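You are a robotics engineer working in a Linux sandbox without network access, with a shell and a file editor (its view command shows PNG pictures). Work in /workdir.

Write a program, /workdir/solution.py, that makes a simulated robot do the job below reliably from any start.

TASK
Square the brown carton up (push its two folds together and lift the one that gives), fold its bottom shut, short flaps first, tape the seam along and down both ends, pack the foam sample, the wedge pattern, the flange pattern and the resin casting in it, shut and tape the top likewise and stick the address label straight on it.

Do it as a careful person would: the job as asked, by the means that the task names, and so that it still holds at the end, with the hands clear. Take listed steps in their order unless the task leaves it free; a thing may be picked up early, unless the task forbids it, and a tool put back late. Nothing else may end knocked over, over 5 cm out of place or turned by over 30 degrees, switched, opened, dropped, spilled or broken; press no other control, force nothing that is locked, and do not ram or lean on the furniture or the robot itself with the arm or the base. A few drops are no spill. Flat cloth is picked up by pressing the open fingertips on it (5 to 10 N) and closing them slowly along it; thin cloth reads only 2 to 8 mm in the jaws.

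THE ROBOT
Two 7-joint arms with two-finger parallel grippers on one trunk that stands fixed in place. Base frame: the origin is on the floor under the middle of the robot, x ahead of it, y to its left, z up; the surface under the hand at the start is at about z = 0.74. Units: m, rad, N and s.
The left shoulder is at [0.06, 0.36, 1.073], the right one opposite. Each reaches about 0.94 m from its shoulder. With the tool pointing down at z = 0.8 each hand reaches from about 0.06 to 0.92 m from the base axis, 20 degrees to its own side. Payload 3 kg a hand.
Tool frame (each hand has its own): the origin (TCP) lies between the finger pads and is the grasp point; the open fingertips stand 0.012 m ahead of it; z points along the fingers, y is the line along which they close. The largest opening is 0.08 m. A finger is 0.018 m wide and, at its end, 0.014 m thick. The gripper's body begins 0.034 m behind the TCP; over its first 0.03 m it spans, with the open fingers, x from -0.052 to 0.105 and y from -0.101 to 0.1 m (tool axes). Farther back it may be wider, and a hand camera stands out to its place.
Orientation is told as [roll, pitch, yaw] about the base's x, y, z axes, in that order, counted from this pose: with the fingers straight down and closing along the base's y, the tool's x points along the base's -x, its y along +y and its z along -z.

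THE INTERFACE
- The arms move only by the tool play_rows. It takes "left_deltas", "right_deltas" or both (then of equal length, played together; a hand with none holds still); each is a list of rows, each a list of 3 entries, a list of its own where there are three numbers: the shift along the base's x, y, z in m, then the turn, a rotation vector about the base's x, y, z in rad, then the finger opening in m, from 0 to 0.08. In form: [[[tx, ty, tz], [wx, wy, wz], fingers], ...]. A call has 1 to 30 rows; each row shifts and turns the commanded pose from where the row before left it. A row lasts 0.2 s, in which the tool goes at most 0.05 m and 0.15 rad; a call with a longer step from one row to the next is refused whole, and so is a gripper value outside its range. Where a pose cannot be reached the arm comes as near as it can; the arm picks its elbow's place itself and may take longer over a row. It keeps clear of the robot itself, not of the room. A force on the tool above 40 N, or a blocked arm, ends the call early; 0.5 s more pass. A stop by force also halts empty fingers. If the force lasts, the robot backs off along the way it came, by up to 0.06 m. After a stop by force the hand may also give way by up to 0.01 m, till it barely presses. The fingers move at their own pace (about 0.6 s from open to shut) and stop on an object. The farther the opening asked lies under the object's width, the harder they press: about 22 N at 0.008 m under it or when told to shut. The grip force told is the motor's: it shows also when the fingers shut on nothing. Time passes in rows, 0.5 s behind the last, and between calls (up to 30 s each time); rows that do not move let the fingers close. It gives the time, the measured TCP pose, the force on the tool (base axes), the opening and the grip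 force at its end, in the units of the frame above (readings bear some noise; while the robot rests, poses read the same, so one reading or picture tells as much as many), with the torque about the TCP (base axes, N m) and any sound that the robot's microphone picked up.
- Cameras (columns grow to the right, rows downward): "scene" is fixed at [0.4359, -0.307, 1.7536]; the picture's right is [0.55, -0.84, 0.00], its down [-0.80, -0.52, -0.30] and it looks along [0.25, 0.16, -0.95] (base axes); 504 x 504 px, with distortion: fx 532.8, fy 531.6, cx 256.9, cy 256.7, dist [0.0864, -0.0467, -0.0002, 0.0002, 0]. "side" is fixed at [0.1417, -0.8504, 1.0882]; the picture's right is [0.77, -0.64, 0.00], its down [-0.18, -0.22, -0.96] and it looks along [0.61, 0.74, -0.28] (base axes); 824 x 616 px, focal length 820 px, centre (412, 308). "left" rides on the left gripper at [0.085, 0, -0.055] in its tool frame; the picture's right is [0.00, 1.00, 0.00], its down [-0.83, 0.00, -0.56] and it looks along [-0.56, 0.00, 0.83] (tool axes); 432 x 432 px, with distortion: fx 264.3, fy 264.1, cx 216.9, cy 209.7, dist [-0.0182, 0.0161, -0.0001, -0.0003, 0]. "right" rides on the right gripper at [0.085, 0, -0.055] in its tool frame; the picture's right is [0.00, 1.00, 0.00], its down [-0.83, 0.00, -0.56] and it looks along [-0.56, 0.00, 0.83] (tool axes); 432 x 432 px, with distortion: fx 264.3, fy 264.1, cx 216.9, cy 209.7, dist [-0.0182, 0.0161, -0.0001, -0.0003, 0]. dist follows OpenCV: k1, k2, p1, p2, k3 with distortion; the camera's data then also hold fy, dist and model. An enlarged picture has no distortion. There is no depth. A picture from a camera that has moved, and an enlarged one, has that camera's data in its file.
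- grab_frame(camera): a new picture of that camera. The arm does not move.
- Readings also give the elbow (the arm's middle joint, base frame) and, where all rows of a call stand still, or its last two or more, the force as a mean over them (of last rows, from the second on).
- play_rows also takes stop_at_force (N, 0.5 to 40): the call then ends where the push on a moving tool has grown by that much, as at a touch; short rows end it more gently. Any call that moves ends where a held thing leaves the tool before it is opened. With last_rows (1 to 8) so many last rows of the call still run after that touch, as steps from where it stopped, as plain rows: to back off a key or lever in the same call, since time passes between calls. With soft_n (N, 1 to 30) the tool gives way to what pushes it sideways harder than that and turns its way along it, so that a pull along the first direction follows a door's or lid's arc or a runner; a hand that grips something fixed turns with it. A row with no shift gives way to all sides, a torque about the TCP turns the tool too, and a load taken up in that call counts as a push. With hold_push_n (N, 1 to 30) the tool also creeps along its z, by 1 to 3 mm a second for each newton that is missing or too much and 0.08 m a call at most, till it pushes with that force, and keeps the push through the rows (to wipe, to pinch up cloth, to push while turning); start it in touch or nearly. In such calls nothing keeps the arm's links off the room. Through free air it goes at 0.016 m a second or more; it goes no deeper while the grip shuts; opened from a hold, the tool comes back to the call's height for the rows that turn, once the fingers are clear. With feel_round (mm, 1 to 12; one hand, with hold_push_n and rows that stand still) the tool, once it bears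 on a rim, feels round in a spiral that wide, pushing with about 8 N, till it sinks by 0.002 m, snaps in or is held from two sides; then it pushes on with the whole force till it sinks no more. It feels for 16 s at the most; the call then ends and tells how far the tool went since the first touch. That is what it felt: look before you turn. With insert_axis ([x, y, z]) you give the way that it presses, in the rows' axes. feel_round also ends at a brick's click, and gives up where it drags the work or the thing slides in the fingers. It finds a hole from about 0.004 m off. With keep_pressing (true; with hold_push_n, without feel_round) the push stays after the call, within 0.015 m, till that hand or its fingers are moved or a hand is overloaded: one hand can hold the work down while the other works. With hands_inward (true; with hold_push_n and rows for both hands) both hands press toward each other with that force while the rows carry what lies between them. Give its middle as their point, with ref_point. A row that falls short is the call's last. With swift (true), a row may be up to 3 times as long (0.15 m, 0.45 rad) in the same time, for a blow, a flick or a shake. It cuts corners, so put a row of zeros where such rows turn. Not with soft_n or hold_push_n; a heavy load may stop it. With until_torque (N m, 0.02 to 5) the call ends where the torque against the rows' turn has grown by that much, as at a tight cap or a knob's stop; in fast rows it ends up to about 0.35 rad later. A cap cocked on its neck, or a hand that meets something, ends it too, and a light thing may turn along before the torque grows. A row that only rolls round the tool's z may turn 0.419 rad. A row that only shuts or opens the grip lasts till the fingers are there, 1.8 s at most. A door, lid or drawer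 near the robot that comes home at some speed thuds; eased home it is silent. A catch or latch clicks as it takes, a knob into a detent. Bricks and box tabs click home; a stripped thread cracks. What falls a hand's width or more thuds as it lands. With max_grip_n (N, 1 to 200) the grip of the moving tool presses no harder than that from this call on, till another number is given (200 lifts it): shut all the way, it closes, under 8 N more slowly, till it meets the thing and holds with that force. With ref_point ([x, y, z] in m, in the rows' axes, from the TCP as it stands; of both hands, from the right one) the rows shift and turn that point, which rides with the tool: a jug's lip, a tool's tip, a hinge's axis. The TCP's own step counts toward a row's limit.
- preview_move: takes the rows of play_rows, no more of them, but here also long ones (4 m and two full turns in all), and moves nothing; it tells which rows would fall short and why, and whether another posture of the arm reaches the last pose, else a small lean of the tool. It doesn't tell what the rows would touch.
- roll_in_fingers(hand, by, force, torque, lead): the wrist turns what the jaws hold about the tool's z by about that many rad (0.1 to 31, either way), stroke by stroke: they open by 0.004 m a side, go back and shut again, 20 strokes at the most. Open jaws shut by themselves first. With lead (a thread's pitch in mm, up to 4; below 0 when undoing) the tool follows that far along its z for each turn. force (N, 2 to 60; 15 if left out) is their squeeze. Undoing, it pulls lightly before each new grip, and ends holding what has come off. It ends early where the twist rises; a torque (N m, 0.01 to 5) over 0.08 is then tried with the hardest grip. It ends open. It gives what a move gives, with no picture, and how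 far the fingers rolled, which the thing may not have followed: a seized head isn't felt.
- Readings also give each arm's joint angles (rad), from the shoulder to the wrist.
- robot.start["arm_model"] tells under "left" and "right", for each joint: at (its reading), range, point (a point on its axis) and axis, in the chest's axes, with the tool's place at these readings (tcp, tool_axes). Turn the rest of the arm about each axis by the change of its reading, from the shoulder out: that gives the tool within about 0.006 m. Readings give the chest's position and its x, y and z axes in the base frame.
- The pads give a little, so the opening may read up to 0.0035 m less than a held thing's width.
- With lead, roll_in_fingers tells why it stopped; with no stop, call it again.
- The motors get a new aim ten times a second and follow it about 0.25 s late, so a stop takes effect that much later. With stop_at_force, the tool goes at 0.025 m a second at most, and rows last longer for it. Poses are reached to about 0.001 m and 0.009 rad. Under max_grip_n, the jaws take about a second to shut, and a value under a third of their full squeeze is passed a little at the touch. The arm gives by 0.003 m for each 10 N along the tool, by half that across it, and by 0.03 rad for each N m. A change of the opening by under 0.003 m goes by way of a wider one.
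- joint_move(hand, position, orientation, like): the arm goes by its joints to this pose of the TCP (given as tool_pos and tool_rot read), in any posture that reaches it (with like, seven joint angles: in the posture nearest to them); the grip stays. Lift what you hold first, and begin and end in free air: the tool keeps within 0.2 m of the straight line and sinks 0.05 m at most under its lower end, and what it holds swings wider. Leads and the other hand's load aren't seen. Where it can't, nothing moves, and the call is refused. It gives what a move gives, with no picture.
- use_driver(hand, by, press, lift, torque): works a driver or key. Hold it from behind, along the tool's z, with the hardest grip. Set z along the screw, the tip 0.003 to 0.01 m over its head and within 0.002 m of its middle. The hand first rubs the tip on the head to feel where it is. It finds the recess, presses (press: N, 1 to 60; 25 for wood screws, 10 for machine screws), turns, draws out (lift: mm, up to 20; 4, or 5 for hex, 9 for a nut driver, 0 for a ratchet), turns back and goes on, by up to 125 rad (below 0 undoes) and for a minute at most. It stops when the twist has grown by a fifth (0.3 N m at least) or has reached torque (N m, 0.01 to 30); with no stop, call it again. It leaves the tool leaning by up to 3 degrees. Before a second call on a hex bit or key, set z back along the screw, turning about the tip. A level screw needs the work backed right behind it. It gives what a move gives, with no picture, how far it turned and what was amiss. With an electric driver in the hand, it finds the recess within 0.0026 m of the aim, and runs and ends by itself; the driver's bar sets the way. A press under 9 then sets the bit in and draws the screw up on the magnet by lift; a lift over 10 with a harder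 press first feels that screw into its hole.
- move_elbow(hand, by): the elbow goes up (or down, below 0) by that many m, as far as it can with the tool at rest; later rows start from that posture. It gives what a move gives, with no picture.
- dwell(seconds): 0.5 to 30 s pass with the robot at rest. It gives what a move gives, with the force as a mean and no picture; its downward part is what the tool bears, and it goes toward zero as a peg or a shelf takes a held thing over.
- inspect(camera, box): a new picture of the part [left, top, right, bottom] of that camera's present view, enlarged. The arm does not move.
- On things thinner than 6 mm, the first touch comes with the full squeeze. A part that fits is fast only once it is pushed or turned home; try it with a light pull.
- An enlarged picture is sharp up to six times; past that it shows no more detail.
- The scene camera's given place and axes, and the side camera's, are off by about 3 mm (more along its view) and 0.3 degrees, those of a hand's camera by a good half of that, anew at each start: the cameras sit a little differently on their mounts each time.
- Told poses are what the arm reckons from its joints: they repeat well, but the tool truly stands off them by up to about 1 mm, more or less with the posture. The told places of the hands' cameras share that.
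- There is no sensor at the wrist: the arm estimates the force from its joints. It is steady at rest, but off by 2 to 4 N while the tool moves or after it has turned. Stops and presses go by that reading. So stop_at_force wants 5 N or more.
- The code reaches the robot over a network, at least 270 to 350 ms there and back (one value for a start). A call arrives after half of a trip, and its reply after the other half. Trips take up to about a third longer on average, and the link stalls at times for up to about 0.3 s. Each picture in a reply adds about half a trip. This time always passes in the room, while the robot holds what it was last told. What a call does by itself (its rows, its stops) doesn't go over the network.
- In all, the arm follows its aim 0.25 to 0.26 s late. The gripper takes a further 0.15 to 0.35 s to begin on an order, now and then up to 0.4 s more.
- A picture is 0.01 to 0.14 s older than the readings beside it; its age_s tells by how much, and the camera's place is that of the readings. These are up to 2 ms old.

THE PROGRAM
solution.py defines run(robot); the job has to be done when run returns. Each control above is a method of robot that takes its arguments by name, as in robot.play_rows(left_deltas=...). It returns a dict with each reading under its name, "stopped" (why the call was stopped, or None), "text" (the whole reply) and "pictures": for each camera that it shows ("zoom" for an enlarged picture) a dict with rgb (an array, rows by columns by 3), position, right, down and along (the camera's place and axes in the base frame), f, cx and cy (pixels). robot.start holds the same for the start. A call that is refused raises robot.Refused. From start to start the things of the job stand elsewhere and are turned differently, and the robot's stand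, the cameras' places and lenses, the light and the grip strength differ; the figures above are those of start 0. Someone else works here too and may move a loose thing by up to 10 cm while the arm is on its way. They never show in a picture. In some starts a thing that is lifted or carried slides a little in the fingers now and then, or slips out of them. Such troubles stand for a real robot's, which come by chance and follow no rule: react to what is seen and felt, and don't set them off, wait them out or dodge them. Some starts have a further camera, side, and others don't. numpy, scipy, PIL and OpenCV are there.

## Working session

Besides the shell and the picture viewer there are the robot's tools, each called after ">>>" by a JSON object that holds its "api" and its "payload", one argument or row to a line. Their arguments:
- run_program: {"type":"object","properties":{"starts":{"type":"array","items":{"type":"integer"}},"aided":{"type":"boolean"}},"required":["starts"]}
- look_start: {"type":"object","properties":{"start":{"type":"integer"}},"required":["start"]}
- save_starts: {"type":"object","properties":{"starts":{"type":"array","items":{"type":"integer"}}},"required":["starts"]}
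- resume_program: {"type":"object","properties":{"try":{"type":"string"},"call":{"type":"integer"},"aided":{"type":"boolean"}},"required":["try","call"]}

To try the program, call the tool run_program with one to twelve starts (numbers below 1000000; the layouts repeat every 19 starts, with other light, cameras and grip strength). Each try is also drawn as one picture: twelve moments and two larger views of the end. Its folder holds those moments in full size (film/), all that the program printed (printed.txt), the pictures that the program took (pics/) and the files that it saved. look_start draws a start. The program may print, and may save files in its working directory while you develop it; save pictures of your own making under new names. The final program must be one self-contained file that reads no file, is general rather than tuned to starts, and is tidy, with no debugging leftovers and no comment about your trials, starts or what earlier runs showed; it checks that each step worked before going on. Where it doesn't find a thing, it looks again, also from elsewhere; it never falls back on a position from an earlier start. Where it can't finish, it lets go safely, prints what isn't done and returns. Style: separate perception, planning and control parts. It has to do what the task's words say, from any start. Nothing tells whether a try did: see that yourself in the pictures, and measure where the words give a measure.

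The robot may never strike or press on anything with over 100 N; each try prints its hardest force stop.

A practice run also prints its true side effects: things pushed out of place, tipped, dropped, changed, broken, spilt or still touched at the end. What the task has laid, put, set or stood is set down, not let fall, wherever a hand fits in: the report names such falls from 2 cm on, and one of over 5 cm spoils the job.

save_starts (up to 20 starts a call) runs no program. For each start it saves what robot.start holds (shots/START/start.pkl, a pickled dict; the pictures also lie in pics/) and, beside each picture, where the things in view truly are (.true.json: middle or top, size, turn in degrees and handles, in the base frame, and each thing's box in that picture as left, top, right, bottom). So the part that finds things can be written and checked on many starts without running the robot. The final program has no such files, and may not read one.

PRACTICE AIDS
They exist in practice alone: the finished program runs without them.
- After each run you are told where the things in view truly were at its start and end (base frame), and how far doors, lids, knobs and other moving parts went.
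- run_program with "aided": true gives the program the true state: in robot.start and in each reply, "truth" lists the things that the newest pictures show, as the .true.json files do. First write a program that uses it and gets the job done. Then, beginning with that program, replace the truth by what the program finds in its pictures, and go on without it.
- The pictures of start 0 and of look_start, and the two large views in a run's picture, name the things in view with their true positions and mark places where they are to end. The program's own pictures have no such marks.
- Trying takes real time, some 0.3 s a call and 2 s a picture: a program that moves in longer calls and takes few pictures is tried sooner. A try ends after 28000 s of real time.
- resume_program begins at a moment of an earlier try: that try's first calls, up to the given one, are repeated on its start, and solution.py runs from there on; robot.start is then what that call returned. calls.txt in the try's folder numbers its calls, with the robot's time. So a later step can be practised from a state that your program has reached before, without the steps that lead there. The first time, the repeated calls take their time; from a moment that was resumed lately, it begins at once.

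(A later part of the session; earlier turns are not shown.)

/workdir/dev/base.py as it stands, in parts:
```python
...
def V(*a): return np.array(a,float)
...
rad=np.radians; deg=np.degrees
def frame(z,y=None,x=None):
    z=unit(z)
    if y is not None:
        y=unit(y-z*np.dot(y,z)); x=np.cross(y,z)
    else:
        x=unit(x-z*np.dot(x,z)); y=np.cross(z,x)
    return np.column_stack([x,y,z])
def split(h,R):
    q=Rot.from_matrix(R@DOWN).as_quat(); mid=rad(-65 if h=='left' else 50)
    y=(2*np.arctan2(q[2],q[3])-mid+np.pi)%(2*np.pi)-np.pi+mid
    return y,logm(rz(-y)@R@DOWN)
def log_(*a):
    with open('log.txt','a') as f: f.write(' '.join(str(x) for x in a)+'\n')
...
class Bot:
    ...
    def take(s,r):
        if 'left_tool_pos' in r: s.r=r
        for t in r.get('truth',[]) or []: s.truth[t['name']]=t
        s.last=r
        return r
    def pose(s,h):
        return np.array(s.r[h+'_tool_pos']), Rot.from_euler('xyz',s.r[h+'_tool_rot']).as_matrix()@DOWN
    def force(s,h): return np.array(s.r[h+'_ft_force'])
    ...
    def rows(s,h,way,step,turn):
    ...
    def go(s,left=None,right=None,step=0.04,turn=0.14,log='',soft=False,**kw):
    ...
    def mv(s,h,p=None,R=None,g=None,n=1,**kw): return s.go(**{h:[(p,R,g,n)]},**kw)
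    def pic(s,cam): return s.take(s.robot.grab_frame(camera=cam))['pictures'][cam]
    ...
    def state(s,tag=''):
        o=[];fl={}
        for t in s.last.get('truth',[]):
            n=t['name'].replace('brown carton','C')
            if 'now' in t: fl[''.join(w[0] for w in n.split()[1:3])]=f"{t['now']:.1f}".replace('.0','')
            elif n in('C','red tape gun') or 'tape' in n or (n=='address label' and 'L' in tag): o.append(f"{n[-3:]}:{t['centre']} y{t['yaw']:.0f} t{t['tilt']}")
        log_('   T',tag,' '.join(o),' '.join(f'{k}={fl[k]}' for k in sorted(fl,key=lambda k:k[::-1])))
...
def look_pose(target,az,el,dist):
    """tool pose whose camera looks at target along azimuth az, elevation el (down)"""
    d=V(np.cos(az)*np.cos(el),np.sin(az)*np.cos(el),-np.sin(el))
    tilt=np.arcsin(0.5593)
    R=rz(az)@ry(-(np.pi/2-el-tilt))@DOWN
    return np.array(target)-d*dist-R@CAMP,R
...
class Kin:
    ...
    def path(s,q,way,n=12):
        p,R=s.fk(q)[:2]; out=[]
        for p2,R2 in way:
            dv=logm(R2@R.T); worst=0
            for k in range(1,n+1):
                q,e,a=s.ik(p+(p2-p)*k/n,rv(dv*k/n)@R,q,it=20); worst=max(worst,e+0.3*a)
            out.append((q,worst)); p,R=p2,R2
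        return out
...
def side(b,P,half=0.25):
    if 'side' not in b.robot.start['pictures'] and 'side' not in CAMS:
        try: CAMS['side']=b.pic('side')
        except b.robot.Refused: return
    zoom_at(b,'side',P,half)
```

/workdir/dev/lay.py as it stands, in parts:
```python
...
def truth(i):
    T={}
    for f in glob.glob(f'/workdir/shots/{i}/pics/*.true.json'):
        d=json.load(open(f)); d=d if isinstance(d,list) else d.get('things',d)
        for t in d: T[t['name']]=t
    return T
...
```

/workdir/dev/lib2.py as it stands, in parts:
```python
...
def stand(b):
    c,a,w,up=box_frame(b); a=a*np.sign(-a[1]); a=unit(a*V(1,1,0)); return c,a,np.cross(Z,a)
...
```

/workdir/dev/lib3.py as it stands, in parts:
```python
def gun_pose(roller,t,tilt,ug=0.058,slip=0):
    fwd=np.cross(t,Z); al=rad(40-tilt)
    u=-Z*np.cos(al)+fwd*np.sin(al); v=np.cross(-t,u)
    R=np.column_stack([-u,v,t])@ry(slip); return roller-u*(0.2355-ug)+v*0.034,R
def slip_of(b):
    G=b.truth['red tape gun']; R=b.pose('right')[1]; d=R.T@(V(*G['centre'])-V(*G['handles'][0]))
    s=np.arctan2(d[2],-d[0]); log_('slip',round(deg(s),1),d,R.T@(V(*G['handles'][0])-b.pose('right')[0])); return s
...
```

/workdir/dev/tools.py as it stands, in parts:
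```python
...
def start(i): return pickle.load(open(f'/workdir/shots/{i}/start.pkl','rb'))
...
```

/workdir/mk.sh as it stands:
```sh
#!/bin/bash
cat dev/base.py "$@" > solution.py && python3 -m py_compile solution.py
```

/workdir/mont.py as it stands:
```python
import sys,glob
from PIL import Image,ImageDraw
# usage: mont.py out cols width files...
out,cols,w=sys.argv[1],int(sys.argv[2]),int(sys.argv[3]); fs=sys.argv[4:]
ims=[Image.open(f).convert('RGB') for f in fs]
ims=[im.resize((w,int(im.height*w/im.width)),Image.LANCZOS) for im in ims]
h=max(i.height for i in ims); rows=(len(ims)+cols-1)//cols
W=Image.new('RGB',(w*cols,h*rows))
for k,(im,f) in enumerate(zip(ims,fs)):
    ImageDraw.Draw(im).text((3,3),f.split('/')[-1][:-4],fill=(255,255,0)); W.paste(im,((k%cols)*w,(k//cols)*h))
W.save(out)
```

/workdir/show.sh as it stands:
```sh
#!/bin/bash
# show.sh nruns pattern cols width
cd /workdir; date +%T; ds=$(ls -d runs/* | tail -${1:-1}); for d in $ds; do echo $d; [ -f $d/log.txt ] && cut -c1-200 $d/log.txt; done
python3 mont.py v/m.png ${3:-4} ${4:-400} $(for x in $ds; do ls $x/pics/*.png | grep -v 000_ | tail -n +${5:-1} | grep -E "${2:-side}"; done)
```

```bash
cd /workdir; ./show.sh 1 'left|zoom' 3 600 8 2>&1| sed -E 's/ (bb|fb|lb|rb|bw|lw|rw)=[0-9.]+//g'
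```

```text
08:15:35
runs/037_start3
home right 380.8 [-0.351, -0.192, 0.094, 2.342, 0.019, 0.99, -0.271] None
home left 385.6 [0.251, -0.176, 0.044, 2.33, 0.009, 0.984, 0.288] None
[391]  l p543,-92,857 e0.7,-1.7,3.9 a5 F5,-2,-0 M-0.6,0.6,0.3 w0.0 q0.4,0.6,0.3,1.9,1.0,0.5,-0.4 
[391]  r p523,-232,856 e0.6,2.0,2.4 a6 F-3,4,9 M-0.2,-0.1,0.0 w0.0 q-0.1,0.2,0.2,2.5,1.2,0.7,-0.8 
   T 90 C:[0.669, -0.176, 0.79] y-98 t90 bt=-33.1 lt=84 rt=87
[393]  l p542,-89,838 e-1.0,-2.6,1.7 a9 F2,-3,-2 M-0.5,0.6,0.4 w0.0 q0.5,0.6,0.2,1.9,0.9,0.5,-0.3 
[393]  r p523,-235,838 e1.0,3.4,1.0 a10 F-1,7,7 M-0.3,-0.1,-0.1 w0.0 q-0.0,0.3,0.2,2.5,1.2,0.5,-0.7 
   T 120 C:[0.669, -0.176, 0.79] y-97 t90 bt=-33.1 lt=112.7 rt=114.5
[396]  l p554,-2,976 e-0.5,0.5,0.6 a5 F1,2,-7 M-0.6,0.4,0.5 w0.0 q0.3,0.3,0.2,2.1,0.9,0.8,-0.3 
[396]  r p510,-323,975 e0.3,-0.2,-0.3 a2 F-2,0,2 M-0.1,-0.1,-0.1 w0.0 q-0.2,-0.1,0.1,2.5,0.9,1.0,-0.6 
   T free C:[0.669, -0.176, 0.79] y-97 t90 bt=-33.1 ft=-30.4 lt=57.7 rt=59
lean 0.0 0.48
[408]  l p634,-175,845 e1.5,-0.9,8.7 a18 F0,1,11 M-0.0,-0.1,0.1 w80.0 q0.5,1.1,0.4,1.0,-0.4,1.1,-2.4 
[408]  r p450,-151,886 e0.5,0.3,-0.0 a2 F1,0,1 M0.0,0.2,-0.1 w40.0 q-0.8,-1.3,2.0,2.6,2.4,0.1,-0.6 
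   T held C:[0.67, -0.172, 0.79] y-97 t90 bt=-33.1 ft=-30.9 lt=92.7 rt=92.6
[413]  r p543,-163,854 e1.2,-0.3,2.1 a6 F1,-0,8 M-0.0,0.3,-0.1 w40.0 q-1.1,-1.6,2.0,2.3,2.5,0.3,-0.7 
   T 90 C:[0.67, -0.172, 0.79] y-97 t90 bt=89.7 ft=-31.1 lt=92.8 rt=92.7
[416]  l p727,-185,904 e0.1,0.7,0.6 a7 F0,1,-1 M-0.1,-0.1,-0.0 w0.0 q0.6,1.1,0.3,0.9,-0.6,0.8,-2.3 
[420]  r p490,-156,818 e0.6,0.9,-0.5 a4 F-1,-0,1 M0.1,0.1,0.0 w50.0 q-0.9,-1.6,2.1,2.4,2.5,0.2,-0.6 
   T braced C:[0.671, -0.173, 0.79] y-97 t90 bt=48 ft=-30.5 lt=85.6 rt=88.3
[425]  l p621,-173,855 e-2.1,-1.0,4.2 a9 F-4,1,6 M0.1,-0.1,0.1 w0.0 q0.5,1.0,0.4,1.1,-0.4,1.0,-2.4 
   T shut C:[0.673, -0.173, 0.79] y-96 t90 bt=47.6 ft=86.8 lt=89.6 rt=89.5
[428]  l p656,-176,971 e0.0,0.2,1.7 a7 F-0,1,-1 M-0.1,-0.1,-0.0 w0.0 q0.5,0.9,0.4,1.1,-0.4,1.0,-2.3 
[428]  r p432,-300,919 e-0.0,0.1,-0.1 a6 F1,1,1 M-0.0,0.3,-0.1 w50.0 q-0.7,-1.5,1.9,2.9,2.6,0.5,-0.9 
   T free C:[0.671, -0.171, 0.79] y-96 t90 bt=47.6 ft=42.6 lt=87.6 rt=87.9
[431]  l p599,99,1051 e-1.3,-0.6,0.6 a4 F0,1,-2 M-0.1,0.1,0.2 w0.0 q0.2,0.2,0.2,1.9,-0.0,1.1,-1.3 
{'name': 'red tape gun', 'centre': [0.695, -0.656, 0.769], 'size': [0.307, 0.125, 0.058], 'yaw': 10.0, 'tilt': 0, 'foot_top_z': [0.74, 0.798], 'handles': [[0.606, -0.689, 0.769]]}
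[438]  r p664,-678,769 e0.4,0.7,-0.1 a1 F1,2,2 M-0.0,0.0,0.1 w22.0 q-2.7,-1.5,1.9,1.5,1.5,1.3,-1.3 
[443] lift r p581,-470,989 e0.9,0.1,-1.0 a7 F2,1,-5 M-0.3,0.1,0.1 w22.0 q-2.0,-1.2,1.4,2.1,1.2,1.4,-2.5 
[449] up r p547,-415,1006 e1.7,0.1,-0.7 a6 F5,1,-7 M-0.0,-0.4,-0.1 w22.0 q-2.2,0.2,2.2,2.8,-2.8,1.2,-0.1 
slip 2.0 [-0.0934  0.0175  0.0033] [ 0.0575  0.0003 -0.0019]
[454]  l p600,-72,856 e0.4,-0.5,5.0 a6 F1,1,7 M-0.3,0.3,0.1 w60.0 q0.1,0.7,0.5,1.8,1.0,0.5,-2.1 
   T held C:[0.671, -0.171, 0.79] y-96 t90 gun:[0.545, -0.424, 0.968] y63 t92 bt=88 ft=87.5 lt=89.6
[459] wall r p575,-318,966 e1.4,-1.4,-0.9 a23 F3,-2,-6 M-0.6,-0.2,-0.0 w22.5 q-1.7,-0.2,1.9,2.7,-2.8,1.2,0.1 
   > heard: rip, snap, rip
[463] on top r p588,-195,1030 e2.0,-0.2,3.0 a12 F4,-1,7 M-0.2,0.0,0.1 w22.0 q-2.0,0.0,2.5,2.6,-2.5,1.1,-0.6 
   > heard: snap, rip, rip, rip
   T  C:[0.671, -0.171, 0.79] y-96 t90 gun:[0.588, -0.223, 1.002] y-87 t93 bt=90.3 ft=89.9 lt=90
[466]  l p599,279,1101 e-0.6,-1.1,1.4 a7 F-0,1,-4 M-0.2,0.2,0.2 w60.0 q-0.4,0.1,0.3,2.0,0.8,1.4,-2.1 
[473] corner r p620,120,919 e1.2,0.3,-1.4 a5 F2,3,-5 M0.5,-0.1,-0.1 w22.0 q-1.7,-0.9,2.4,1.7,-1.7,0.9,-1.7 
   > heard: rip, rip, rip
   T  C:[0.67, -0.175, 0.79] y-96 t90 gun:[0.618, 0.08, 0.925] y-93 t91 bt=90.3 ft=89.9 lt=90
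[478]  l p661,-1,1082 e1.1,-0.7,1.5 a8 F-1,-1,-1 M-0.1,-0.0,-0.0 w0.0 q0.1,0.5,0.5,1.4,-0.3,1.3,-2.6 
[482]  l p643,-150,852 e1.8,-0.8,3.2 a11 F-3,1,4 M-0.0,-0.0,0.0 w0.0 q0.5,1.1,0.4,1.1,-0.4,1.1,-2.3 
   T held C:[0.671, -0.175, 0.79] y-96 t90 gun:[0.618, 0.08, 0.925] y-93 t91 bt=90.3 ft=89.9 lt=90 rt=90
[486] down r p619,114,869 e0.2,1.5,-1.3 a7 F2,6,-4 M0.6,-0.1,-0.1 w22.0 q-1.7,-1.0,2.5,1.7,-1.7,0.9,-1.6 
   T down C:[0.671, -0.176, 0.79] y-96 t90 gun:[0.617, 0.074, 0.875] y-93 t91 bt=90.2 ft=89.9 lt=89.9 rt=89.9
[487]  r p620,117,869 e1.0,-0.3,-1.7 a4 F2,2,-4 M0.4,-0.2,-0.0 w22.0 q-1.7,-1.0,2.5,1.7,-1.7,0.9,-1.6 
[491]  l p661,200,1121 e0.6,-0.4,1.4 a10 F-1,-0,0 M-0.1,-0.1,-0.0 w0.0 q-0.2,0.2,0.5,1.7,-0.1,1.3,-2.9 
[493]  r p608,2,958 e1.2,0.2,-0.8 a5 F4,4,-6 M0.3,-0.2,-0.2 w22.0 q-1.6,-0.6,2.3,2.1,-2.0,0.9,-0.7 
   T cut C:[0.67, -0.188, 0.79] y-96 t90 gun:[0.607, -0.029, 0.933] y-90 t92 bt=90.2 ft=89.9 lt=89.9 rt=89.9
[496]  r p593,-134,1086 e0.7,0.4,-2.2 a8 F3,4,-7 M0.2,-0.3,-0.3 w22.0 q-1.5,0.1,2.1,2.5,-2.4,1.1,-0.5 
   T away C:[0.67, -0.188, 0.79] y-96 t90 gun:[0.594, -0.152, 1.05] y-13 t93 bt=90.2 ft=89.9 lt=89.9 rt=89.9
[502] flat r p582,-469,988 e2.2,1.0,-2.3 a3 F1,3,-2 M-0.5,0.0,0.1 w22.0 q-1.6,0.9,1.6,2.2,-1.0,1.2,-1.1 
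   > heard: snap
[510] laid r p664,-678,888 e2.4,1.4,-1.3 a2 F0,0,0 M-0.0,-0.0,0.1 w45.0 q-1.3,1.0,1.1,1.6,-0.9,1.1,-0.2 
   T gun C:[0.67, -0.188, 0.79] y-96 t90 gun:[0.696, -0.655, 0.769] y10 t0 lt=89.9 rt=89.9
[514]  l p705,33,1030 e1.5,-0.6,1.5 a5 F-0,0,-0 M-0.0,0.2,0.0 w0.0 q0.1,0.7,0.4,1.3,0.1,1.3,-1.7 
wall 260.5495181083679
```

```bash
cd /workdir
ls runs/037_start3/pics | tail -8; python3 mont.py v/m.png 2 800 $(ls runs/037_start3/pics/*.png | tail -2); tail -3 runs/037_start3/calls.txt
```

```text
210_scene.json
210_scene.png
227_side.json
227_side.png
228_zoom.json
228_zoom.png
230_left.json
230_left.png
177 510.4 s inspect
178 514.0 s play_rows
179 514.3 s grab_frame
```

View /workdir/v/m.png

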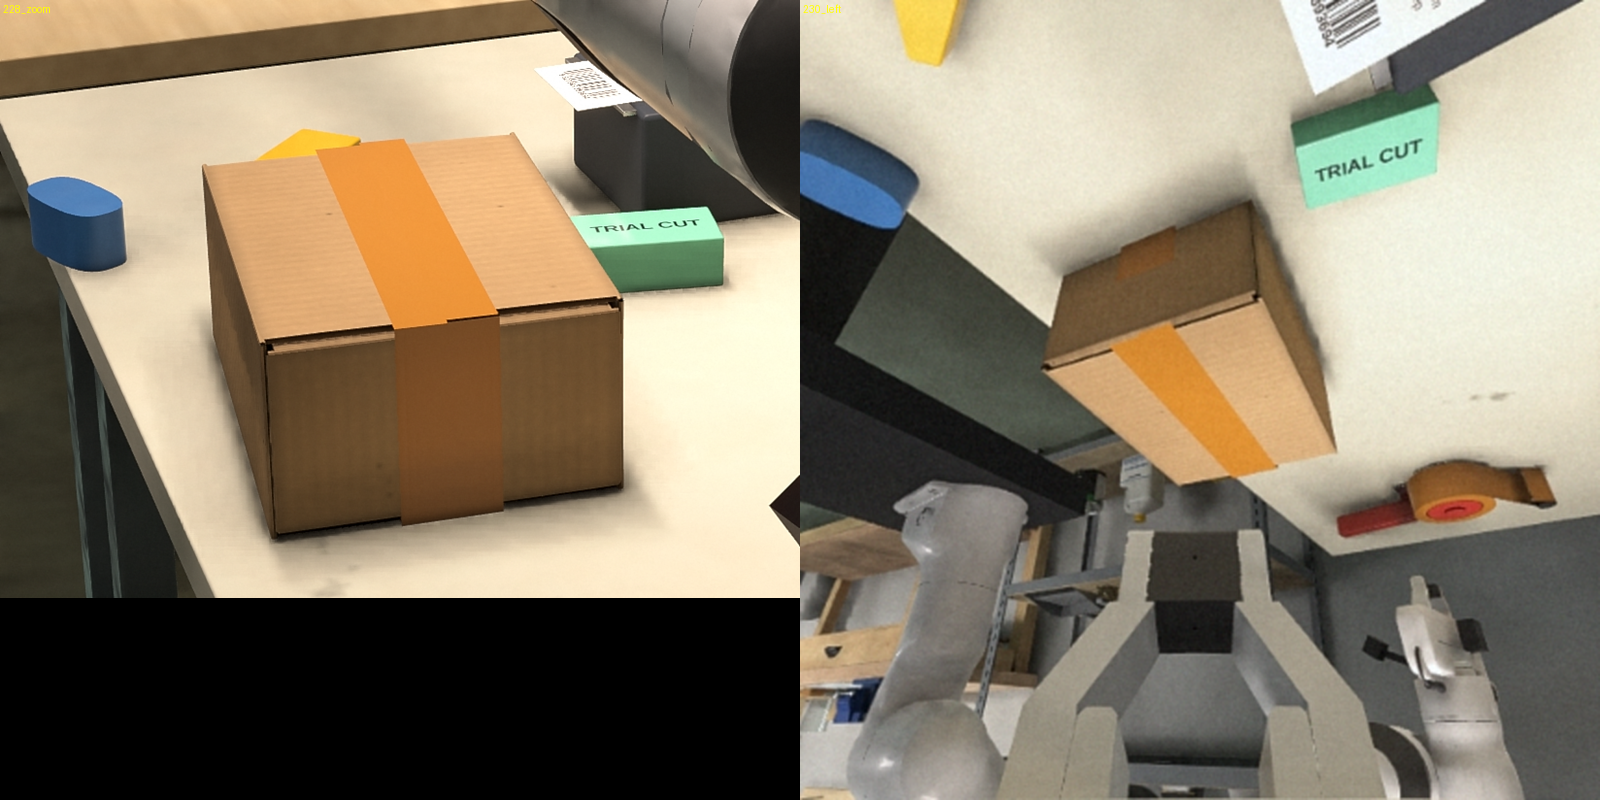

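```bash
cd /workdir; awk '$2>448 && $2<490' runs/037_start3/calls.txt | tr '\n' ';'; echo; python3 - <<'E'
import sys; sys.path.insert(0,'/workdir/dev')
from tools import *
S=start(3); print([k for k in S]); print(S['text'][:1500])
E
head -c 600 runs/037_start3/printed.txt; ls runs/037_start3
```

```text
160 449.0 s play_rows;161 449.4 s grab_frame;162 454.4 s play_rows;163 458.6 s play_rows;164 463.1 s play_rows;165 466.3 s play_rows;166 473.0 s play_rows;167 478.4 s play_rows;168 482.1 s play_rows;169 485.5 s play_rows;170 486.8 s play_rows;
['stopped', 'text', 'time', 'left_tool_pos', 'left_tool_rot', 'left_ft_force', 'left_moment', 'left_gripper_width', 'left_grip_force', 'left_joint angles', 'left_elbow', 'right_tool_pos', 'right_tool_rot', 'right_ft_force', 'right_moment', 'right_gripper_width', 'right_grip_force', 'right_joint angles', 'right_elbow', 'chest position', 'chest axes', 'pictures', 'arm_model']
time: 0.0
left_tool_pos: [0.5527, 0.1956, 1.0767]
left_tool_rot: [0.002, -0.002, 0.003]
left_ft_force: [0.0, 0.0, 0.0]
left_moment: [0.0, 0.0, 0.0]
left_gripper_width: 0.08
left_grip_force: 0.0
left_joint angles: [0.227, -0.087, 0.093, 2.157, 0.007, 1.07, 0.321]
left_elbow: [0.111, 0.3399, 1.3948]
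right_tool_pos: [0.5439, -0.378, 1.0255]
right_tool_rot: [0.0, -0.002, 0.0]
right_ft_force: [0.0, 0.0, 0.0]
right_moment: [0.0, 0.0, 0.0]
right_gripper_width: 0.08
right_grip_force: 0.1
right_joint angles: [-0.049, -0.134, 0.01, 2.351, 0.003, 0.923, -0.04]
right_elbow: [0.099, -0.361, 1.397]
chest position: [-0.0, -0.0, 1.0731]
chest axes: [[1.0, 0.0, 0.0], [0.0, 1.0, 0.0], [0.0, 0.0, 1.0]]
calls.txt
film
film.png
log.txt
pics
printed.txt
solution.py
```

```bash
cd /workdir; cat > dev/e10.py <<'E'
def main(b,n):
    b.pic('scene'); c,a,w=stand(b); last=-36
    top=c[2]+0.0515; E=c+a*0.1135; E[2]=top; F=E-a*0.227; sl=slip_of(b); log_(b.r['right_grip_force'])
    G=lambda P,t:gun_pose(P,w,t,0.0575,sl)
    def rep(tag):
        log_('     ',tag,'Fa %.1f Fz %.1f Mw %.2f'%(b.force('right')@a,b.force('right')[2],V(*b.r['right_moment'])@w))
    def st(P,t,tag):
        r=b.take(b.robot.play_rows(right_deltas=b.rows('right',[G(P,t)+(None,2),(None,None,None,4)],0.04,0.14)[0])); b.cmd['right']=G(P,t)
        p,R=b.pose('right'); roller=p+R@np.linalg.inv(G(P,t)[1])@(P-G(P,t)[0])
        log_(tag,'Fa %.1f Fz %.1f Mw %.2f w%.1f roller a %.1f z %.1f'%(b.force('right')@a,b.force('right')[2],V(*r['right_moment'])@w,r['right_gripper_width']*1e3,(roller-E)@a*1e3,(roller-E)[2]*1e3),[l for l in r['text'].split('\n') if 'heard' in l],b.truth['brown carton']['centre'])
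    b.go(right=[G(E+a*0.03-Z*0.055,42)])
    for k,d in enumerate((20,14,11,8,5,2,-1,-4,-8)): st(E+a*d/1000-Z*(0.058-0.001*k),42,d)
    side(b,E-Z*0.02,0.1)
    for z in(35,20,8): st(E-a*0.004-Z*z/1000,42,z)
    st(E+a*0.004-Z*0.002,42,'edge')
    b.go(right=[G(E+a*0.004+Z*0.005,42)+(None,2),G(E-a*0.003+Z*0.0105,40)+(None,2),G(E-a*0.015+Z*0.0105,35)+(None,2),G(E-a*0.03+Z*0.007,25)+(None,3),G(E-a*0.06+Z*0.007,22)+(None,3)],log='on top'); b.state()
    p=b.cmd['left'][0]; b.go(left=[(p+Z*0.03-a*0.02,None,None,2),(V(0.6,0.28,1.1),)])
    b.go(right=[G(F+Z*0.007,22)+(None,14)]+[G(F+0.009*(Z*np.cos(t)-a*np.sin(t)),22-47*t/(np.pi/2))+(None,2) for t in rad(V(15,30,45,60,75,90))]+[G(F-a*0.016-Z*0.008,last)+(None,3)],log='corner'); b.state()
    R=frame(-Z,x=w); p=c-a*0.02+w*0.05; p[2]=top+0.012
    way=[(V(0.66,0.2,1.12),R,0.0),(V(0.66,0.0,1.08),),(p+Z*0.13,),(p+Z*0.02,),(p,None,None,3),(p-Z*0.007,None,None,3)]
    b.go(left=way[:2]); b.go(left=way[2:]); b.state('held')
    for k,d in enumerate((16,12,9,6,3,0)): st(F-a*d/1000-Z*(0.008+0.001*k),last,d)
    for z in(25,40,55): st(F-Z*z/1000,last,z)
    st(F-a*0.010-Z*0.056,last,'ease')
    b.go(left=[(p+Z*0.02,None,None,2)]+way[:3][::-1])
    for t in range(-20,21,8): st(F-a*0.012-Z*0.057,t,t)
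    b.go(right=[G(F-a*0.04-Z*0.05,18)+(None,3),G(F-a*0.05+Z*0.04,30)+(None,4),G(F+a*0.15+Z*0.09,40)+(None,4)]); b.state('away')
    p,R=look_pose(F-Z*0.03,rad(-120),rad(30),0.3); b.mv('left',p,R,soft=True); b.pic('left'); side(b,E-Z*0.02,0.1)
E
./mk.sh dev/lib[1-5].py dev/e10.py
```

```text
(no output)
```

>>> {"api": "resume_program", "payload": {
  "try": "037_start3",
  "call": 162,
  "aided": true
}}

```text
start 3: the program ran to its end; ended at 552 s after 43 calls; force stops 0; side effects: tape gun is still touched; picture: runs/038_start3/film.png
truly, at the start (base frame, m): brown carton middle [0.65, -0.22, 0.742], turned -90.0 degrees; foam sample middle [0.761, -0.072, 0.755], turned -11.0 degrees; brown carton inside top [0.608, -0.22, 0.823], turned -90.0 degrees; wedge pattern middle [0.612, 0.115, 0.753], turned -134.0 degrees; flange pattern middle [0.59, -0.012, 0.755], turned 66.0 degrees; resin casting middle [0.489, 0.086, 0.757], turned 122.0 degrees; address label middle [0.805, 0.04, 0.815], turned -90.0 degrees; brown carton back bottom flap middle [0.561, -0.38, 0.751], turned to 0.0 degrees (shut 90.0, open 0.0); brown carton right bottom flap middle [0.565, -0.41, 0.745], turned to -0.0 degrees (shut 90.0, open 0.0); brown carton back wall middle [0.65, -0.38, 0.751], turned to 178.0 degrees (shut 90.0, open 0.0); brown carton right wall middle [0.65, -0.41, 0.745], turned to 2.0 degrees (shut 90.0, open 0.0); brown carton front bottom flap middle [0.561, -0.22, 0.742], turned to 0.0 degrees (shut 90.0, open 0.0); brown carton left bottom flap middle [0.565, -0.19, 0.748], turned to 0.0 degrees (shut 90.0, open 0.0); brown carton back top flap middle [0.739, -0.38, 0.751], turned to 0.0 degrees (shut 90.0, open 0.0); brown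 carton right top flap middle [0.735, -0.41, 0.745], turned to -0.0 degrees (shut 90.0, open 0.0); brown carton left wall middle [0.65, -0.19, 0.748], turned to 2.0 degrees (shut 90.0, open 0.0)
truly, at the end (base frame, m): brown carton middle [0.671, -0.19, 0.79], turned -96.0 degrees; foam sample middle [0.761, -0.072, 0.755], turned -11.0 degrees; wedge pattern middle [0.612, 0.115, 0.753], turned -134.0 degrees; resin casting middle [0.471, 0.077, 0.757], turned 113.0 degrees; address label middle [0.805, 0.04, 0.815], turned -90.0 degrees; red tape gun middle [0.583, -0.253, 1.072], turned -9.0 degrees; label feeder middle [0.831, 0.04, 0.777], turned -90.0 degrees; brown carton left wall middle [0.601, -0.072, 0.79], turned to 88.8 degrees (shut 90.0, open 0.0); brown carton left top flap middle [0.597, -0.112, 0.834], turned to 90.0 degrees (shut 90.0, open 0.0); brown carton right top flap middle [0.582, -0.254, 0.834], turned to 90.0 degrees (shut 90.0, open 0.0); brown carton back top flap middle [0.549, -0.181, 0.838], turned to 90.1 degrees (shut 90.0, open 0.0); brown carton front top flap middle [0.631, -0.186, 0.838], turned to 90.3 degrees (shut 90.0, open 0.0); brown carton left bottom flap middle [0.597, -0.112, 0.745], turned to 89.7 degrees (shut 90.0, open 0.0); brown carton right wall middle [0.579, -0.295, 0.79], turned to 88.8 degrees (shut 90.0, open 0.0); brown carton back wall middle [0.508, -0.177, 0.79], turned to 91.2 degrees (shut 90.0, open 0.0); brown carton front bottom flap middle [0.631, -0.186, 0.742], turned to 90.0 degrees (shut 90.0, open 0.0)
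truly, parts that move: brown carton back bottom flap turns from 90 (shut) to 0 (open) degrees: 0 at the start, 0 to 90 on the way, 90 at the end; brown carton right bottom flap turns from 90 (shut) to 0 (open) degrees: -0 at the start, -0 to 89.8 on the way, 89.7 at the end; brown carton back wall turns from 90 (shut) to 0 (open) degrees: 178 at the start, 91.1 to 178 on the way, 91.2 at the end; brown carton right wall turns from 90 (shut) to 0 (open) degrees: 2 at the start, 2 to 88.9 on the way, 88.8 at the end; brown carton front bottom flap turns from 90 (shut) to 0 (open) degrees: 0 at the start, 0 to 90.1 on the way, 90 at the end; brown carton left bottom flap turns from 90 (shut) to 0 (open) degrees: 0 at the start, 0 to 89.8 on the way, 89.7 at the end; brown carton back top flap turns from 90 (shut) to 0 (open) degrees: 0 at the start, -33.2 to 90.3 on the way, 90.1 at the end; brown carton right top flap turns from 90 (shut) to 0 (open) degrees: -0 at the start, -0 to 114.5 on the way, 90 at the end
```

```bash
cd /workdir; ./show.sh 1 'zzz' 3 600 8 2>/dev/null| sed -E 's/ (bb|fb|lb|rb|bw|lw|rw)=[0-9.]+//g';  python3 mont.py v/m.png 3 600 $(ls runs/038_start3/pics/*.png | grep -E 'zoom|left' | tail -3)
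```

```text
08:24:19
runs/038_start3
slip 1.9 [-0.0935  0.0175  0.0031] [ 0.0585 -0.0001 -0.0016]
23.5
[457]  r p571,-348,963 e0.6,-0.9,-0.2 a6 F4,3,-5 M0.1,-0.2,-0.2 w22.0  
20 Fa -3.6 Fz -5.2 Mw 0.17 w22.0 roller a 20.4 z -58.1 [] [0.671, -0.172, 0.79]
14 Fa -2.3 Fz -7.2 Mw 0.21 w22.0 roller a 14.6 z -57.1 [] [0.671, -0.172, 0.79]
11 Fa -1.8 Fz -6.0 Mw 0.10 w22.0 roller a 12.8 z -56.4 [] [0.671, -0.172, 0.79]
8 Fa -0.3 Fz -6.1 Mw -0.20 w22.0 roller a 12.1 z -56.2 [] [0.671, -0.172, 0.79]
5 Fa 2.5 Fz -7.0 Mw -0.44 w22.0 roller a 9.8 z -55.4 ['heard: rip'] [0.671, -0.172, 0.79]
2 Fa 3.3 Fz -6.7 Mw -0.44 w22.2 roller a 7.9 z -53.9 [] [0.671, -0.172, 0.79]
-1 Fa 2.0 Fz -7.6 Mw -0.39 w22.5 roller a 4.6 z -53.0 [] [0.671, -0.172, 0.79]
-4 Fa 2.2 Fz -6.5 Mw -0.40 w22.7 roller a 2.2 z -52.3 [] [0.671, -0.172, 0.79]
-8 Fa 2.6 Fz -6.7 Mw -0.45 w23.2 roller a -2.1 z -50.6 [] [0.671, -0.171, 0.79]
35 Fa -0.8 Fz -6.0 Mw -0.21 w23.0 roller a -1.1 z -35.4 [] [0.671, -0.171, 0.79]
20 Fa -0.8 Fz -6.8 Mw -0.23 w23.0 roller a -0.9 z -20.4 [] [0.671, -0.171, 0.79]
8 Fa -2.0 Fz -7.2 Mw -0.17 w23.0 roller a -1.0 z -8.2 [] [0.671, -0.171, 0.79]
edge Fa -0.8 Fz -6.8 Mw -0.02 w22.2 roller a 5.7 z -2.3 [] [0.671, -0.171, 0.79]
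[488] on top r p588,-195,1031 e1.3,0.0,2.7 a12 F2,1,7 M-0.3,-0.2,-0.1 w22.0  
   > heard: snap, rip, rip
   T  C:[0.671, -0.171, 0.79] y-96 t90 gun:[0.588, -0.223, 1.002] y-84 t94 bt=90.3 ft=90.3 lt=90
[492]  l p599,280,1096 e-0.6,0.2,-4.0 a8 F-0,-0,-4 M-0.3,0.2,0.2 w60.0  
[498] corner r p620,128,909 e-0.1,-0.1,-1.0 a4 F2,2,-4 M0.3,0.0,0.0 w22.0  
   > heard: rip, rip, rip
   T  C:[0.671, -0.174, 0.79] y-96 t90 gun:[0.619, 0.088, 0.917] y-92 t91 bt=90.3 ft=90.3 lt=90
[504]  l p660,1,1076 e0.5,0.7,-3.9 a8 F0,0,-1 M0.0,0.2,0.0 w0.0  
[507]  l p642,-150,852 e0.5,-0.7,5.2 a12 F-4,2,14 M0.0,0.1,0.0 w0.0  
   T held C:[0.672, -0.174, 0.79] y-96 t90 gun:[0.619, 0.088, 0.918] y-92 t91 bt=90.3 ft=90.3 lt=90 rt=90
16 Fa -4.1 Fz -5.0 Mw 0.31 w22.0 roller a -242.4 z -7.6 [] [0.672, -0.174, 0.79]
12 Fa -3.6 Fz -5.3 Mw 0.39 w22.0 roller a -238.5 z -8.7 [] [0.672, -0.174, 0.79]
9 Fa -8.4 Fz -4.7 Mw 0.53 w22.0 roller a -237.2 z -10.8 [] [0.672, -0.174, 0.79]
6 Fa -9.5 Fz -4.7 Mw 0.74 w22.0 roller a -236.1 z -12.4 ['heard: rip'] [0.672, -0.175, 0.79]
3 Fa -8.2 Fz -5.0 Mw 0.82 w22.5 roller a -233.4 z -13.9 [] [0.672, -0.175, 0.79]
0 Fa -10.3 Fz -5.1 Mw 0.87 w23.0 roller a -230.6 z -14.7 ['heard: rip'] [0.672, -0.175, 0.79]
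25 Fa -8.0 Fz -2.6 Mw 0.73 w23.0 roller a -230.5 z -26.2 [] [0.672, -0.175, 0.79]
40 Fa -7.5 Fz -3.3 Mw 0.73 w23.2 roller a -230.3 z -41.9 ['heard: rip'] [0.672, -0.175, 0.79]
55 Fa -8.0 Fz -2.8 Mw 0.74 w23.2 roller a -230.3 z -56.5 ['heard: snap, rip'] [0.672, -0.175, 0.79]
ease Fa -1.8 Fz -5.0 Mw 0.44 w23.2 roller a -236.4 z -55.6 [] [0.672, -0.175, 0.79]
[532]  l p660,201,1117 e-0.3,0.7,-3.4 a7 F-1,0,-0 M0.0,-0.1,0.1 w0.0  
-20 Fa -2.7 Fz -5.4 Mw 0.46 w23.0 roller a -238.3 z -57.5 [] [0.672, -0.174, 0.79]
-12 Fa -4.3 Fz -5.6 Mw 0.51 w23.0 roller a -238.2 z -57.3 [] [0.672, -0.174, 0.79]
-4 Fa -4.0 Fz -6.1 Mw 0.47 w23.0 roller a -237.5 z -56.8 [] [0.672, -0.174, 0.79]
4 Fa -3.7 Fz -5.7 Mw 0.42 w23.0 roller a -237.1 z -57.6 [] [0.672, -0.174, 0.79]
12 Fa -2.4 Fz -7.0 Mw 0.36 w22.7 roller a -237.6 z -57.1 [] [0.672, -0.179, 0.79]
20 Fa -3.9 Fz -6.9 Mw 0.35 w22.5 roller a -238.0 z -57.2 [] [0.671, -0.19, 0.79]
[548]  r p582,-235,1109 e0.0,-0.6,-0.5 a6 F3,3,-7 M0.2,-0.5,-0.1 w22.0  
   > heard: snap
   T away C:[0.671, -0.19, 0.79] y-96 t90 gun:[0.582, -0.252, 1.072] y-11 t93 bt=90.1 ft=90.3 lt=90 rt=90
[551]  l p681,87,946 e0.2,0.1,-3.1 a8 F1,0,-0 M-0.1,0.3,0.1 w0.0  
wall 214.45059418678284
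```

View /workdir/v/m.png

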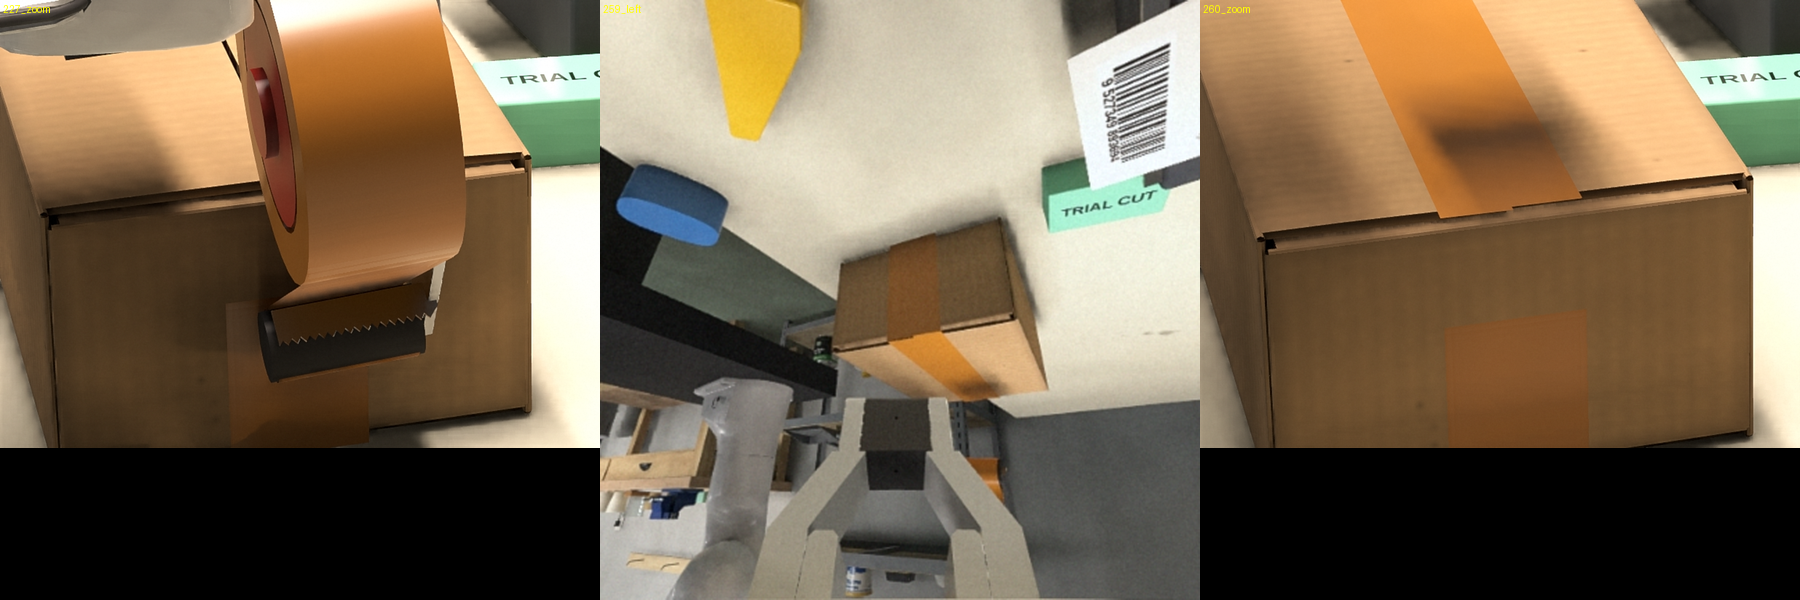

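```bash
cd /workdir; for r in 024 025 026 027 028; do echo == $r; cut -c1-110 runs/${r}_start3/log.txt | grep -vE '^   T|^slip|^wall|^\[0' | grep -E ' r p|heard'; sed -n '/^def main/,$p' runs/${r}_start3/solution.py | grep 'G(' | cut -c1-260; done
```

```text
== 024
[129]  r p549,-328,1052 e0.1,-0.2,0.3 a4 F3,2,-6 M0.1,-0.3,-0.2 w22.0  
[131]  r p552,-311,1052 e0.5,-0.5,0.4 a13 F3,1,-7 M-0.0,-0.3,-0.4 w22.0  
[133]  r p553,-306,1051 e0.3,-1.6,-0.4 a21 F2,-2,-5 M-0.5,-0.1,-0.3 w22.2  
   > heard: rip
[137]  r p553,-306,1092 e0.1,-1.3,-0.1 a17 F3,-0,-6 M-0.4,-0.2,-0.3 w22.2  
[141]  r p571,-212,1100 e1.0,-1.0,1.2 a24 F2,-3,-3 M-0.7,-0.2,-0.0 w26.0  
   > heard: rip, rip
    b.go(right=[G(E+a*0.025-Z*0.045,42)+(None,3),(None,None,None,2)]); slip_of(b)
        b.go(right=[G(E+a*d-Z*0.045,42)+(None,4),(None,None,None,2)]); b.state('touch')
    b.go(right=[G(E+a*0.002-Z*0.005,42)+(None,8)]); b.state('up'); side(b,E,0.1)
    b.go(right=[G(E+0.002*(a*np.cos(k)+Z*np.sin(k)),42-k*4)+(None,2) for k in np.linspace(0,np.pi/2,5)[1:]]+[G(E-a*0.04-Z*0.002,25)+(None,8)]); b.state('top'); side(b,E,0.1)
== 025
[145]  r p561,-262,1098 e-0.7,-0.6,-0.6 a6 F3,-2,-4 M-0.8,-0.1,-0.4 w29.0  
   > heard: rip
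[147]  r p569,-224,1098 e0.2,-2.0,-0.6 a20 F1,-7,-6 M-1.2,-0.1,-0.0 w33.0  
[155]  r p580,-153,1098 e-0.5,0.1,-0.8 a23 F4,3,-6 M0.1,-0.3,-0.3 w22.0  
[158]  r p594,-72,1101 e-0.6,0.2,-0.6 a24 F4,1,-5 M0.3,-0.1,-0.1 w22.0  
[162]  r p627,112,1022 e-0.4,0.3,-1.1 a26 F2,2,-4 M0.5,-0.1,-0.1 w22.0  
[164]  r p631,110,1014 e4.0,-1.9,35.9 a36 F2,2,4 M0.1,-0.1,-0.1 w22.0  STOP stopped in row 7 (right hand): the
    b.go(right=[G(E-a*0.05+Z*0.005,45)+(None,4),(None,None,None,2)]); b.state('45')
    b.go(right=[G(E-a*0.09+Z*0.005,45)+(None,6),(None,None,None,2)]); b.state('45')
    b.go(right=[G(E-a*0.16+Z*0.005,45)+(None,8),(None,None,None,2)]); b.state('45')
    b.go(right=[G(F+Z*0.005,40)+(None,8),(None,None,None,2)]); b.state('edge'); side(b,c+Z*0.05,0.2)
    b.go(right=[G(F+0.005*(-a*np.sin(k)+Z*np.cos(k)),40-k*42)+(None,2) for k in np.linspace(0,np.pi/2,7)[1:]]); b.state('round')
    b.go(right=[G(F-a*0.005-Z*0.045,-26)+(None,8),(None,None,None,2)]); b.state('down')
        b.go(right=[G(F-a*0.007-Z*0.045,t)+(None,4),(None,None,None,2)]); b.state(str(t))
== 026
[139]  r p560,-265,1111 e0.3,0.4,0.9 a19 F3,0,-6 M0.1,-0.3,0.0 w22.0  
   > heard: rip
[142]  r p572,-200,1109 e0.8,0.6,2.9 a11 F2,-0,3 M-0.1,-0.1,0.0 w22.0  
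   > heard: rip
[145]  r p576,-181,1109 e1.0,0.3,2.9 a11 F2,0,3 M-0.1,-0.1,-0.1 w22.0  
   > heard: rip
   > heard: rip
[152]  r p586,-121,1109 e0.9,1.4,2.9 a12 F3,1,2 M-0.1,-0.2,-0.1 w22.0  
   > heard: rip
[155]  r p604,-16,1106 e0.1,0.7,-0.2 a23 F4,4,-3 M0.4,-0.1,-0.3 w22.0  
   > heard: rip, rip
[158]  r p628,114,1026 e1.0,0.6,0.5 a20 F2,3,-5 M0.6,-0.3,-0.1 w22.0  
[161]  r p628,116,979 e0.8,0.5,0.9 a17 F2,4,-4 M0.4,-0.2,-0.3 w22.0  
[166]  r p620,88,1009 e-1.5,6.4,-6.4 a56 F10,20,-22 M-1.6,0.3,-0.4 w27.0  
[168]  r p616,86,1007 e2.1,44.1,-32.4 a330 F6,9,-14 M-0.5,-0.1,-0.1 w24.0  STOP stopped in row 2 (right hand):
    b.go(right=[G(E+a*0.002+Z*0.002,42)+(None,8),G(E-a*0.002+Z*0.0105,40)+(None,3),G(E-a*0.015+Z*0.0105,35)+(None,3)]); b.state('corner')
    b.go(right=[G(E-a*0.04+Z*0.007,22)+(None,5),(None,None,None,2)]); b.state('22'); side(b,E,0.12)
    b.go(right=[G(E-a*0.06+Z*0.007,22)+(None,4),(None,None,None,2)]); b.state('22')
    b.go(right=[G(E-a*0.12+Z*0.007,22)+(None,8),(None,None,None,2)]); b.state('22')
    b.go(right=[G(F+Z*0.007,22)+(None,8),(None,None,None,2)]); b.state('edge'); side(b,c+Z*0.05,0.2)
    b.go(right=[G(F+0.009*(-a*np.sin(k)+Z*np.cos(k)),22-k*30)+(None,2) for k in np.linspace(0,np.pi/2,7)[1:]]); b.state('round')
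    b.go(right=[G(F-a*0.009-Z*0.045,-26)+(None,8),(None,None,None,2)]); b.state('down')
        b.go(right=[G(F-a*0.009-Z*0.045,t)+(None,4),(None,None,None,2)]); b.state(str(t))
== 027
[164]  r p623,90,1007 e-0.0,-0.0,0.3 a3 F3,2,-6 M0.5,-0.3,-0.1 w22.0  
[166]  r p619,66,1026 e-0.0,-0.1,0.1 a4 F3,4,-5 M0.3,-0.2,-0.3 w22.0  
[168]  r p614,39,1041 e-0.1,0.4,-0.0 a4 F3,3,-7 M0.3,-0.4,-0.1 w22.0  
[170]  r p608,9,1051 e-0.7,0.2,0.4 a2 F4,3,-7 M0.3,-0.4,-0.2 w22.0  
   > heard: snap
[172]  r p613,38,1046 e-0.4,0.3,0.3 a2 F3,3,-6 M0.3,-0.4,-0.3 w22.0  
[179]  r p594,-74,1167 e-0.3,1.2,0.0 a5 F3,4,-6 M0.2,-0.2,-0.4 w22.0  
        b.go(right=[G(F-a*0.011-Z*0.045,t)+(None,4),(None,None,None,2)]); b.state(str(t))
    b.go(right=[G(F-a*0.04-Z*0.05,16)+(None,6),(None,None,None,2)]); b.state('away')
    b.go(right=[G(F-a*0.05+Z*0.03,30)+(None,8),G(F-a*0.0+Z*0.07,40)+(None,8)]); b.state('away'); zoom_at(b,'left',F-Z*0.02,0.1)
== 028
[161]  r p630,133,988 e-0.7,-0.5,-0.5 a4 F1,3,-4 M0.3,-0.2,-0.1 w22.0 q-1.7,-0.8,2.4,1.7,-1.6,0.9,-2.0 
[173]  r p629,132,988 e-0.7,0.9,0.2 a4 F4,8,-5 M0.5,-0.3,-0.4 w22.0 q-1.7,-0.8,2.4,1.7,-1.6,0.9,-2.0 
[175]  r p629,130,989 e-0.7,1.2,0.4 a5 F2,8,-5 M0.6,-0.3,-0.4 w22.0 q-1.7,-0.8,2.4,1.7,-1.6,0.9,-2.0 
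   > heard: rip
[177]  r p629,130,988 e-0.7,1.9,0.0 a5 F2,7,-6 M0.6,-0.4,-0.3 w22.0 q-1.7,-0.8,2.4,1.7,-1.6,0.9,-2.0 
[180]  r p629,129,941 e-0.4,1.2,-0.1 a4 F3,5,-3 M0.6,-0.1,-0.1 w22.0 q-1.7,-0.9,2.4,1.7,-1.6,0.9,-1.9 
   > heard: rip
[181]  r p630,131,941 e-0.7,-0.2,0.1 a2 F2,0,-5 M0.4,-0.2,0.1 w22.0 q-1.7,-0.9,2.4,1.7,-1.6,0.9,-1.9 
[188]  r p607,5,1042 e-0.9,0.3,-0.2 a5 F5,3,-6 M0.4,-0.3,-0.2 w22.0 q-1.5,-0.4,2.3,2.1,-1.9,1.0,-0.9 
[191]  r p585,-123,1167 e-0.6,0.1,-0.1 a11 F3,3,-6 M0.3,-0.3,-0.1 w22.0 q-1.5,0.3,2.2,2.4,-2.2,1.2,-0.9 
   > heard: snap
    b.go(right=[G(F-a*0.014-Z*0.008,-36)+(None,4)]); log_(b.r['right_elbow'])
        b.go(right=[G(F-a*d-Z*0.008,-36)+(None,2),(None,None,None,3)]); b.state(str(d))
    b.go(right=[G(F-a*0.008-Z*0.055,-36)+(None,8),(None,None,None,2)]); b.state('down')
    b.go(right=[G(F-a*0.012-Z*0.055,-36)+(None,2)])
    b.go(right=[G(F-a*0.012-Z*0.055,t) for t in range(-30,19,6)]); b.state('cut')
    b.go(right=[G(F-a*0.04-Z*0.05,16)+(None,3),G(F-a*0.05+Z*0.03,30)+(None,4),G(F+a*0.05+Z*0.07,40)+(None,4)]); b.state('away')
```

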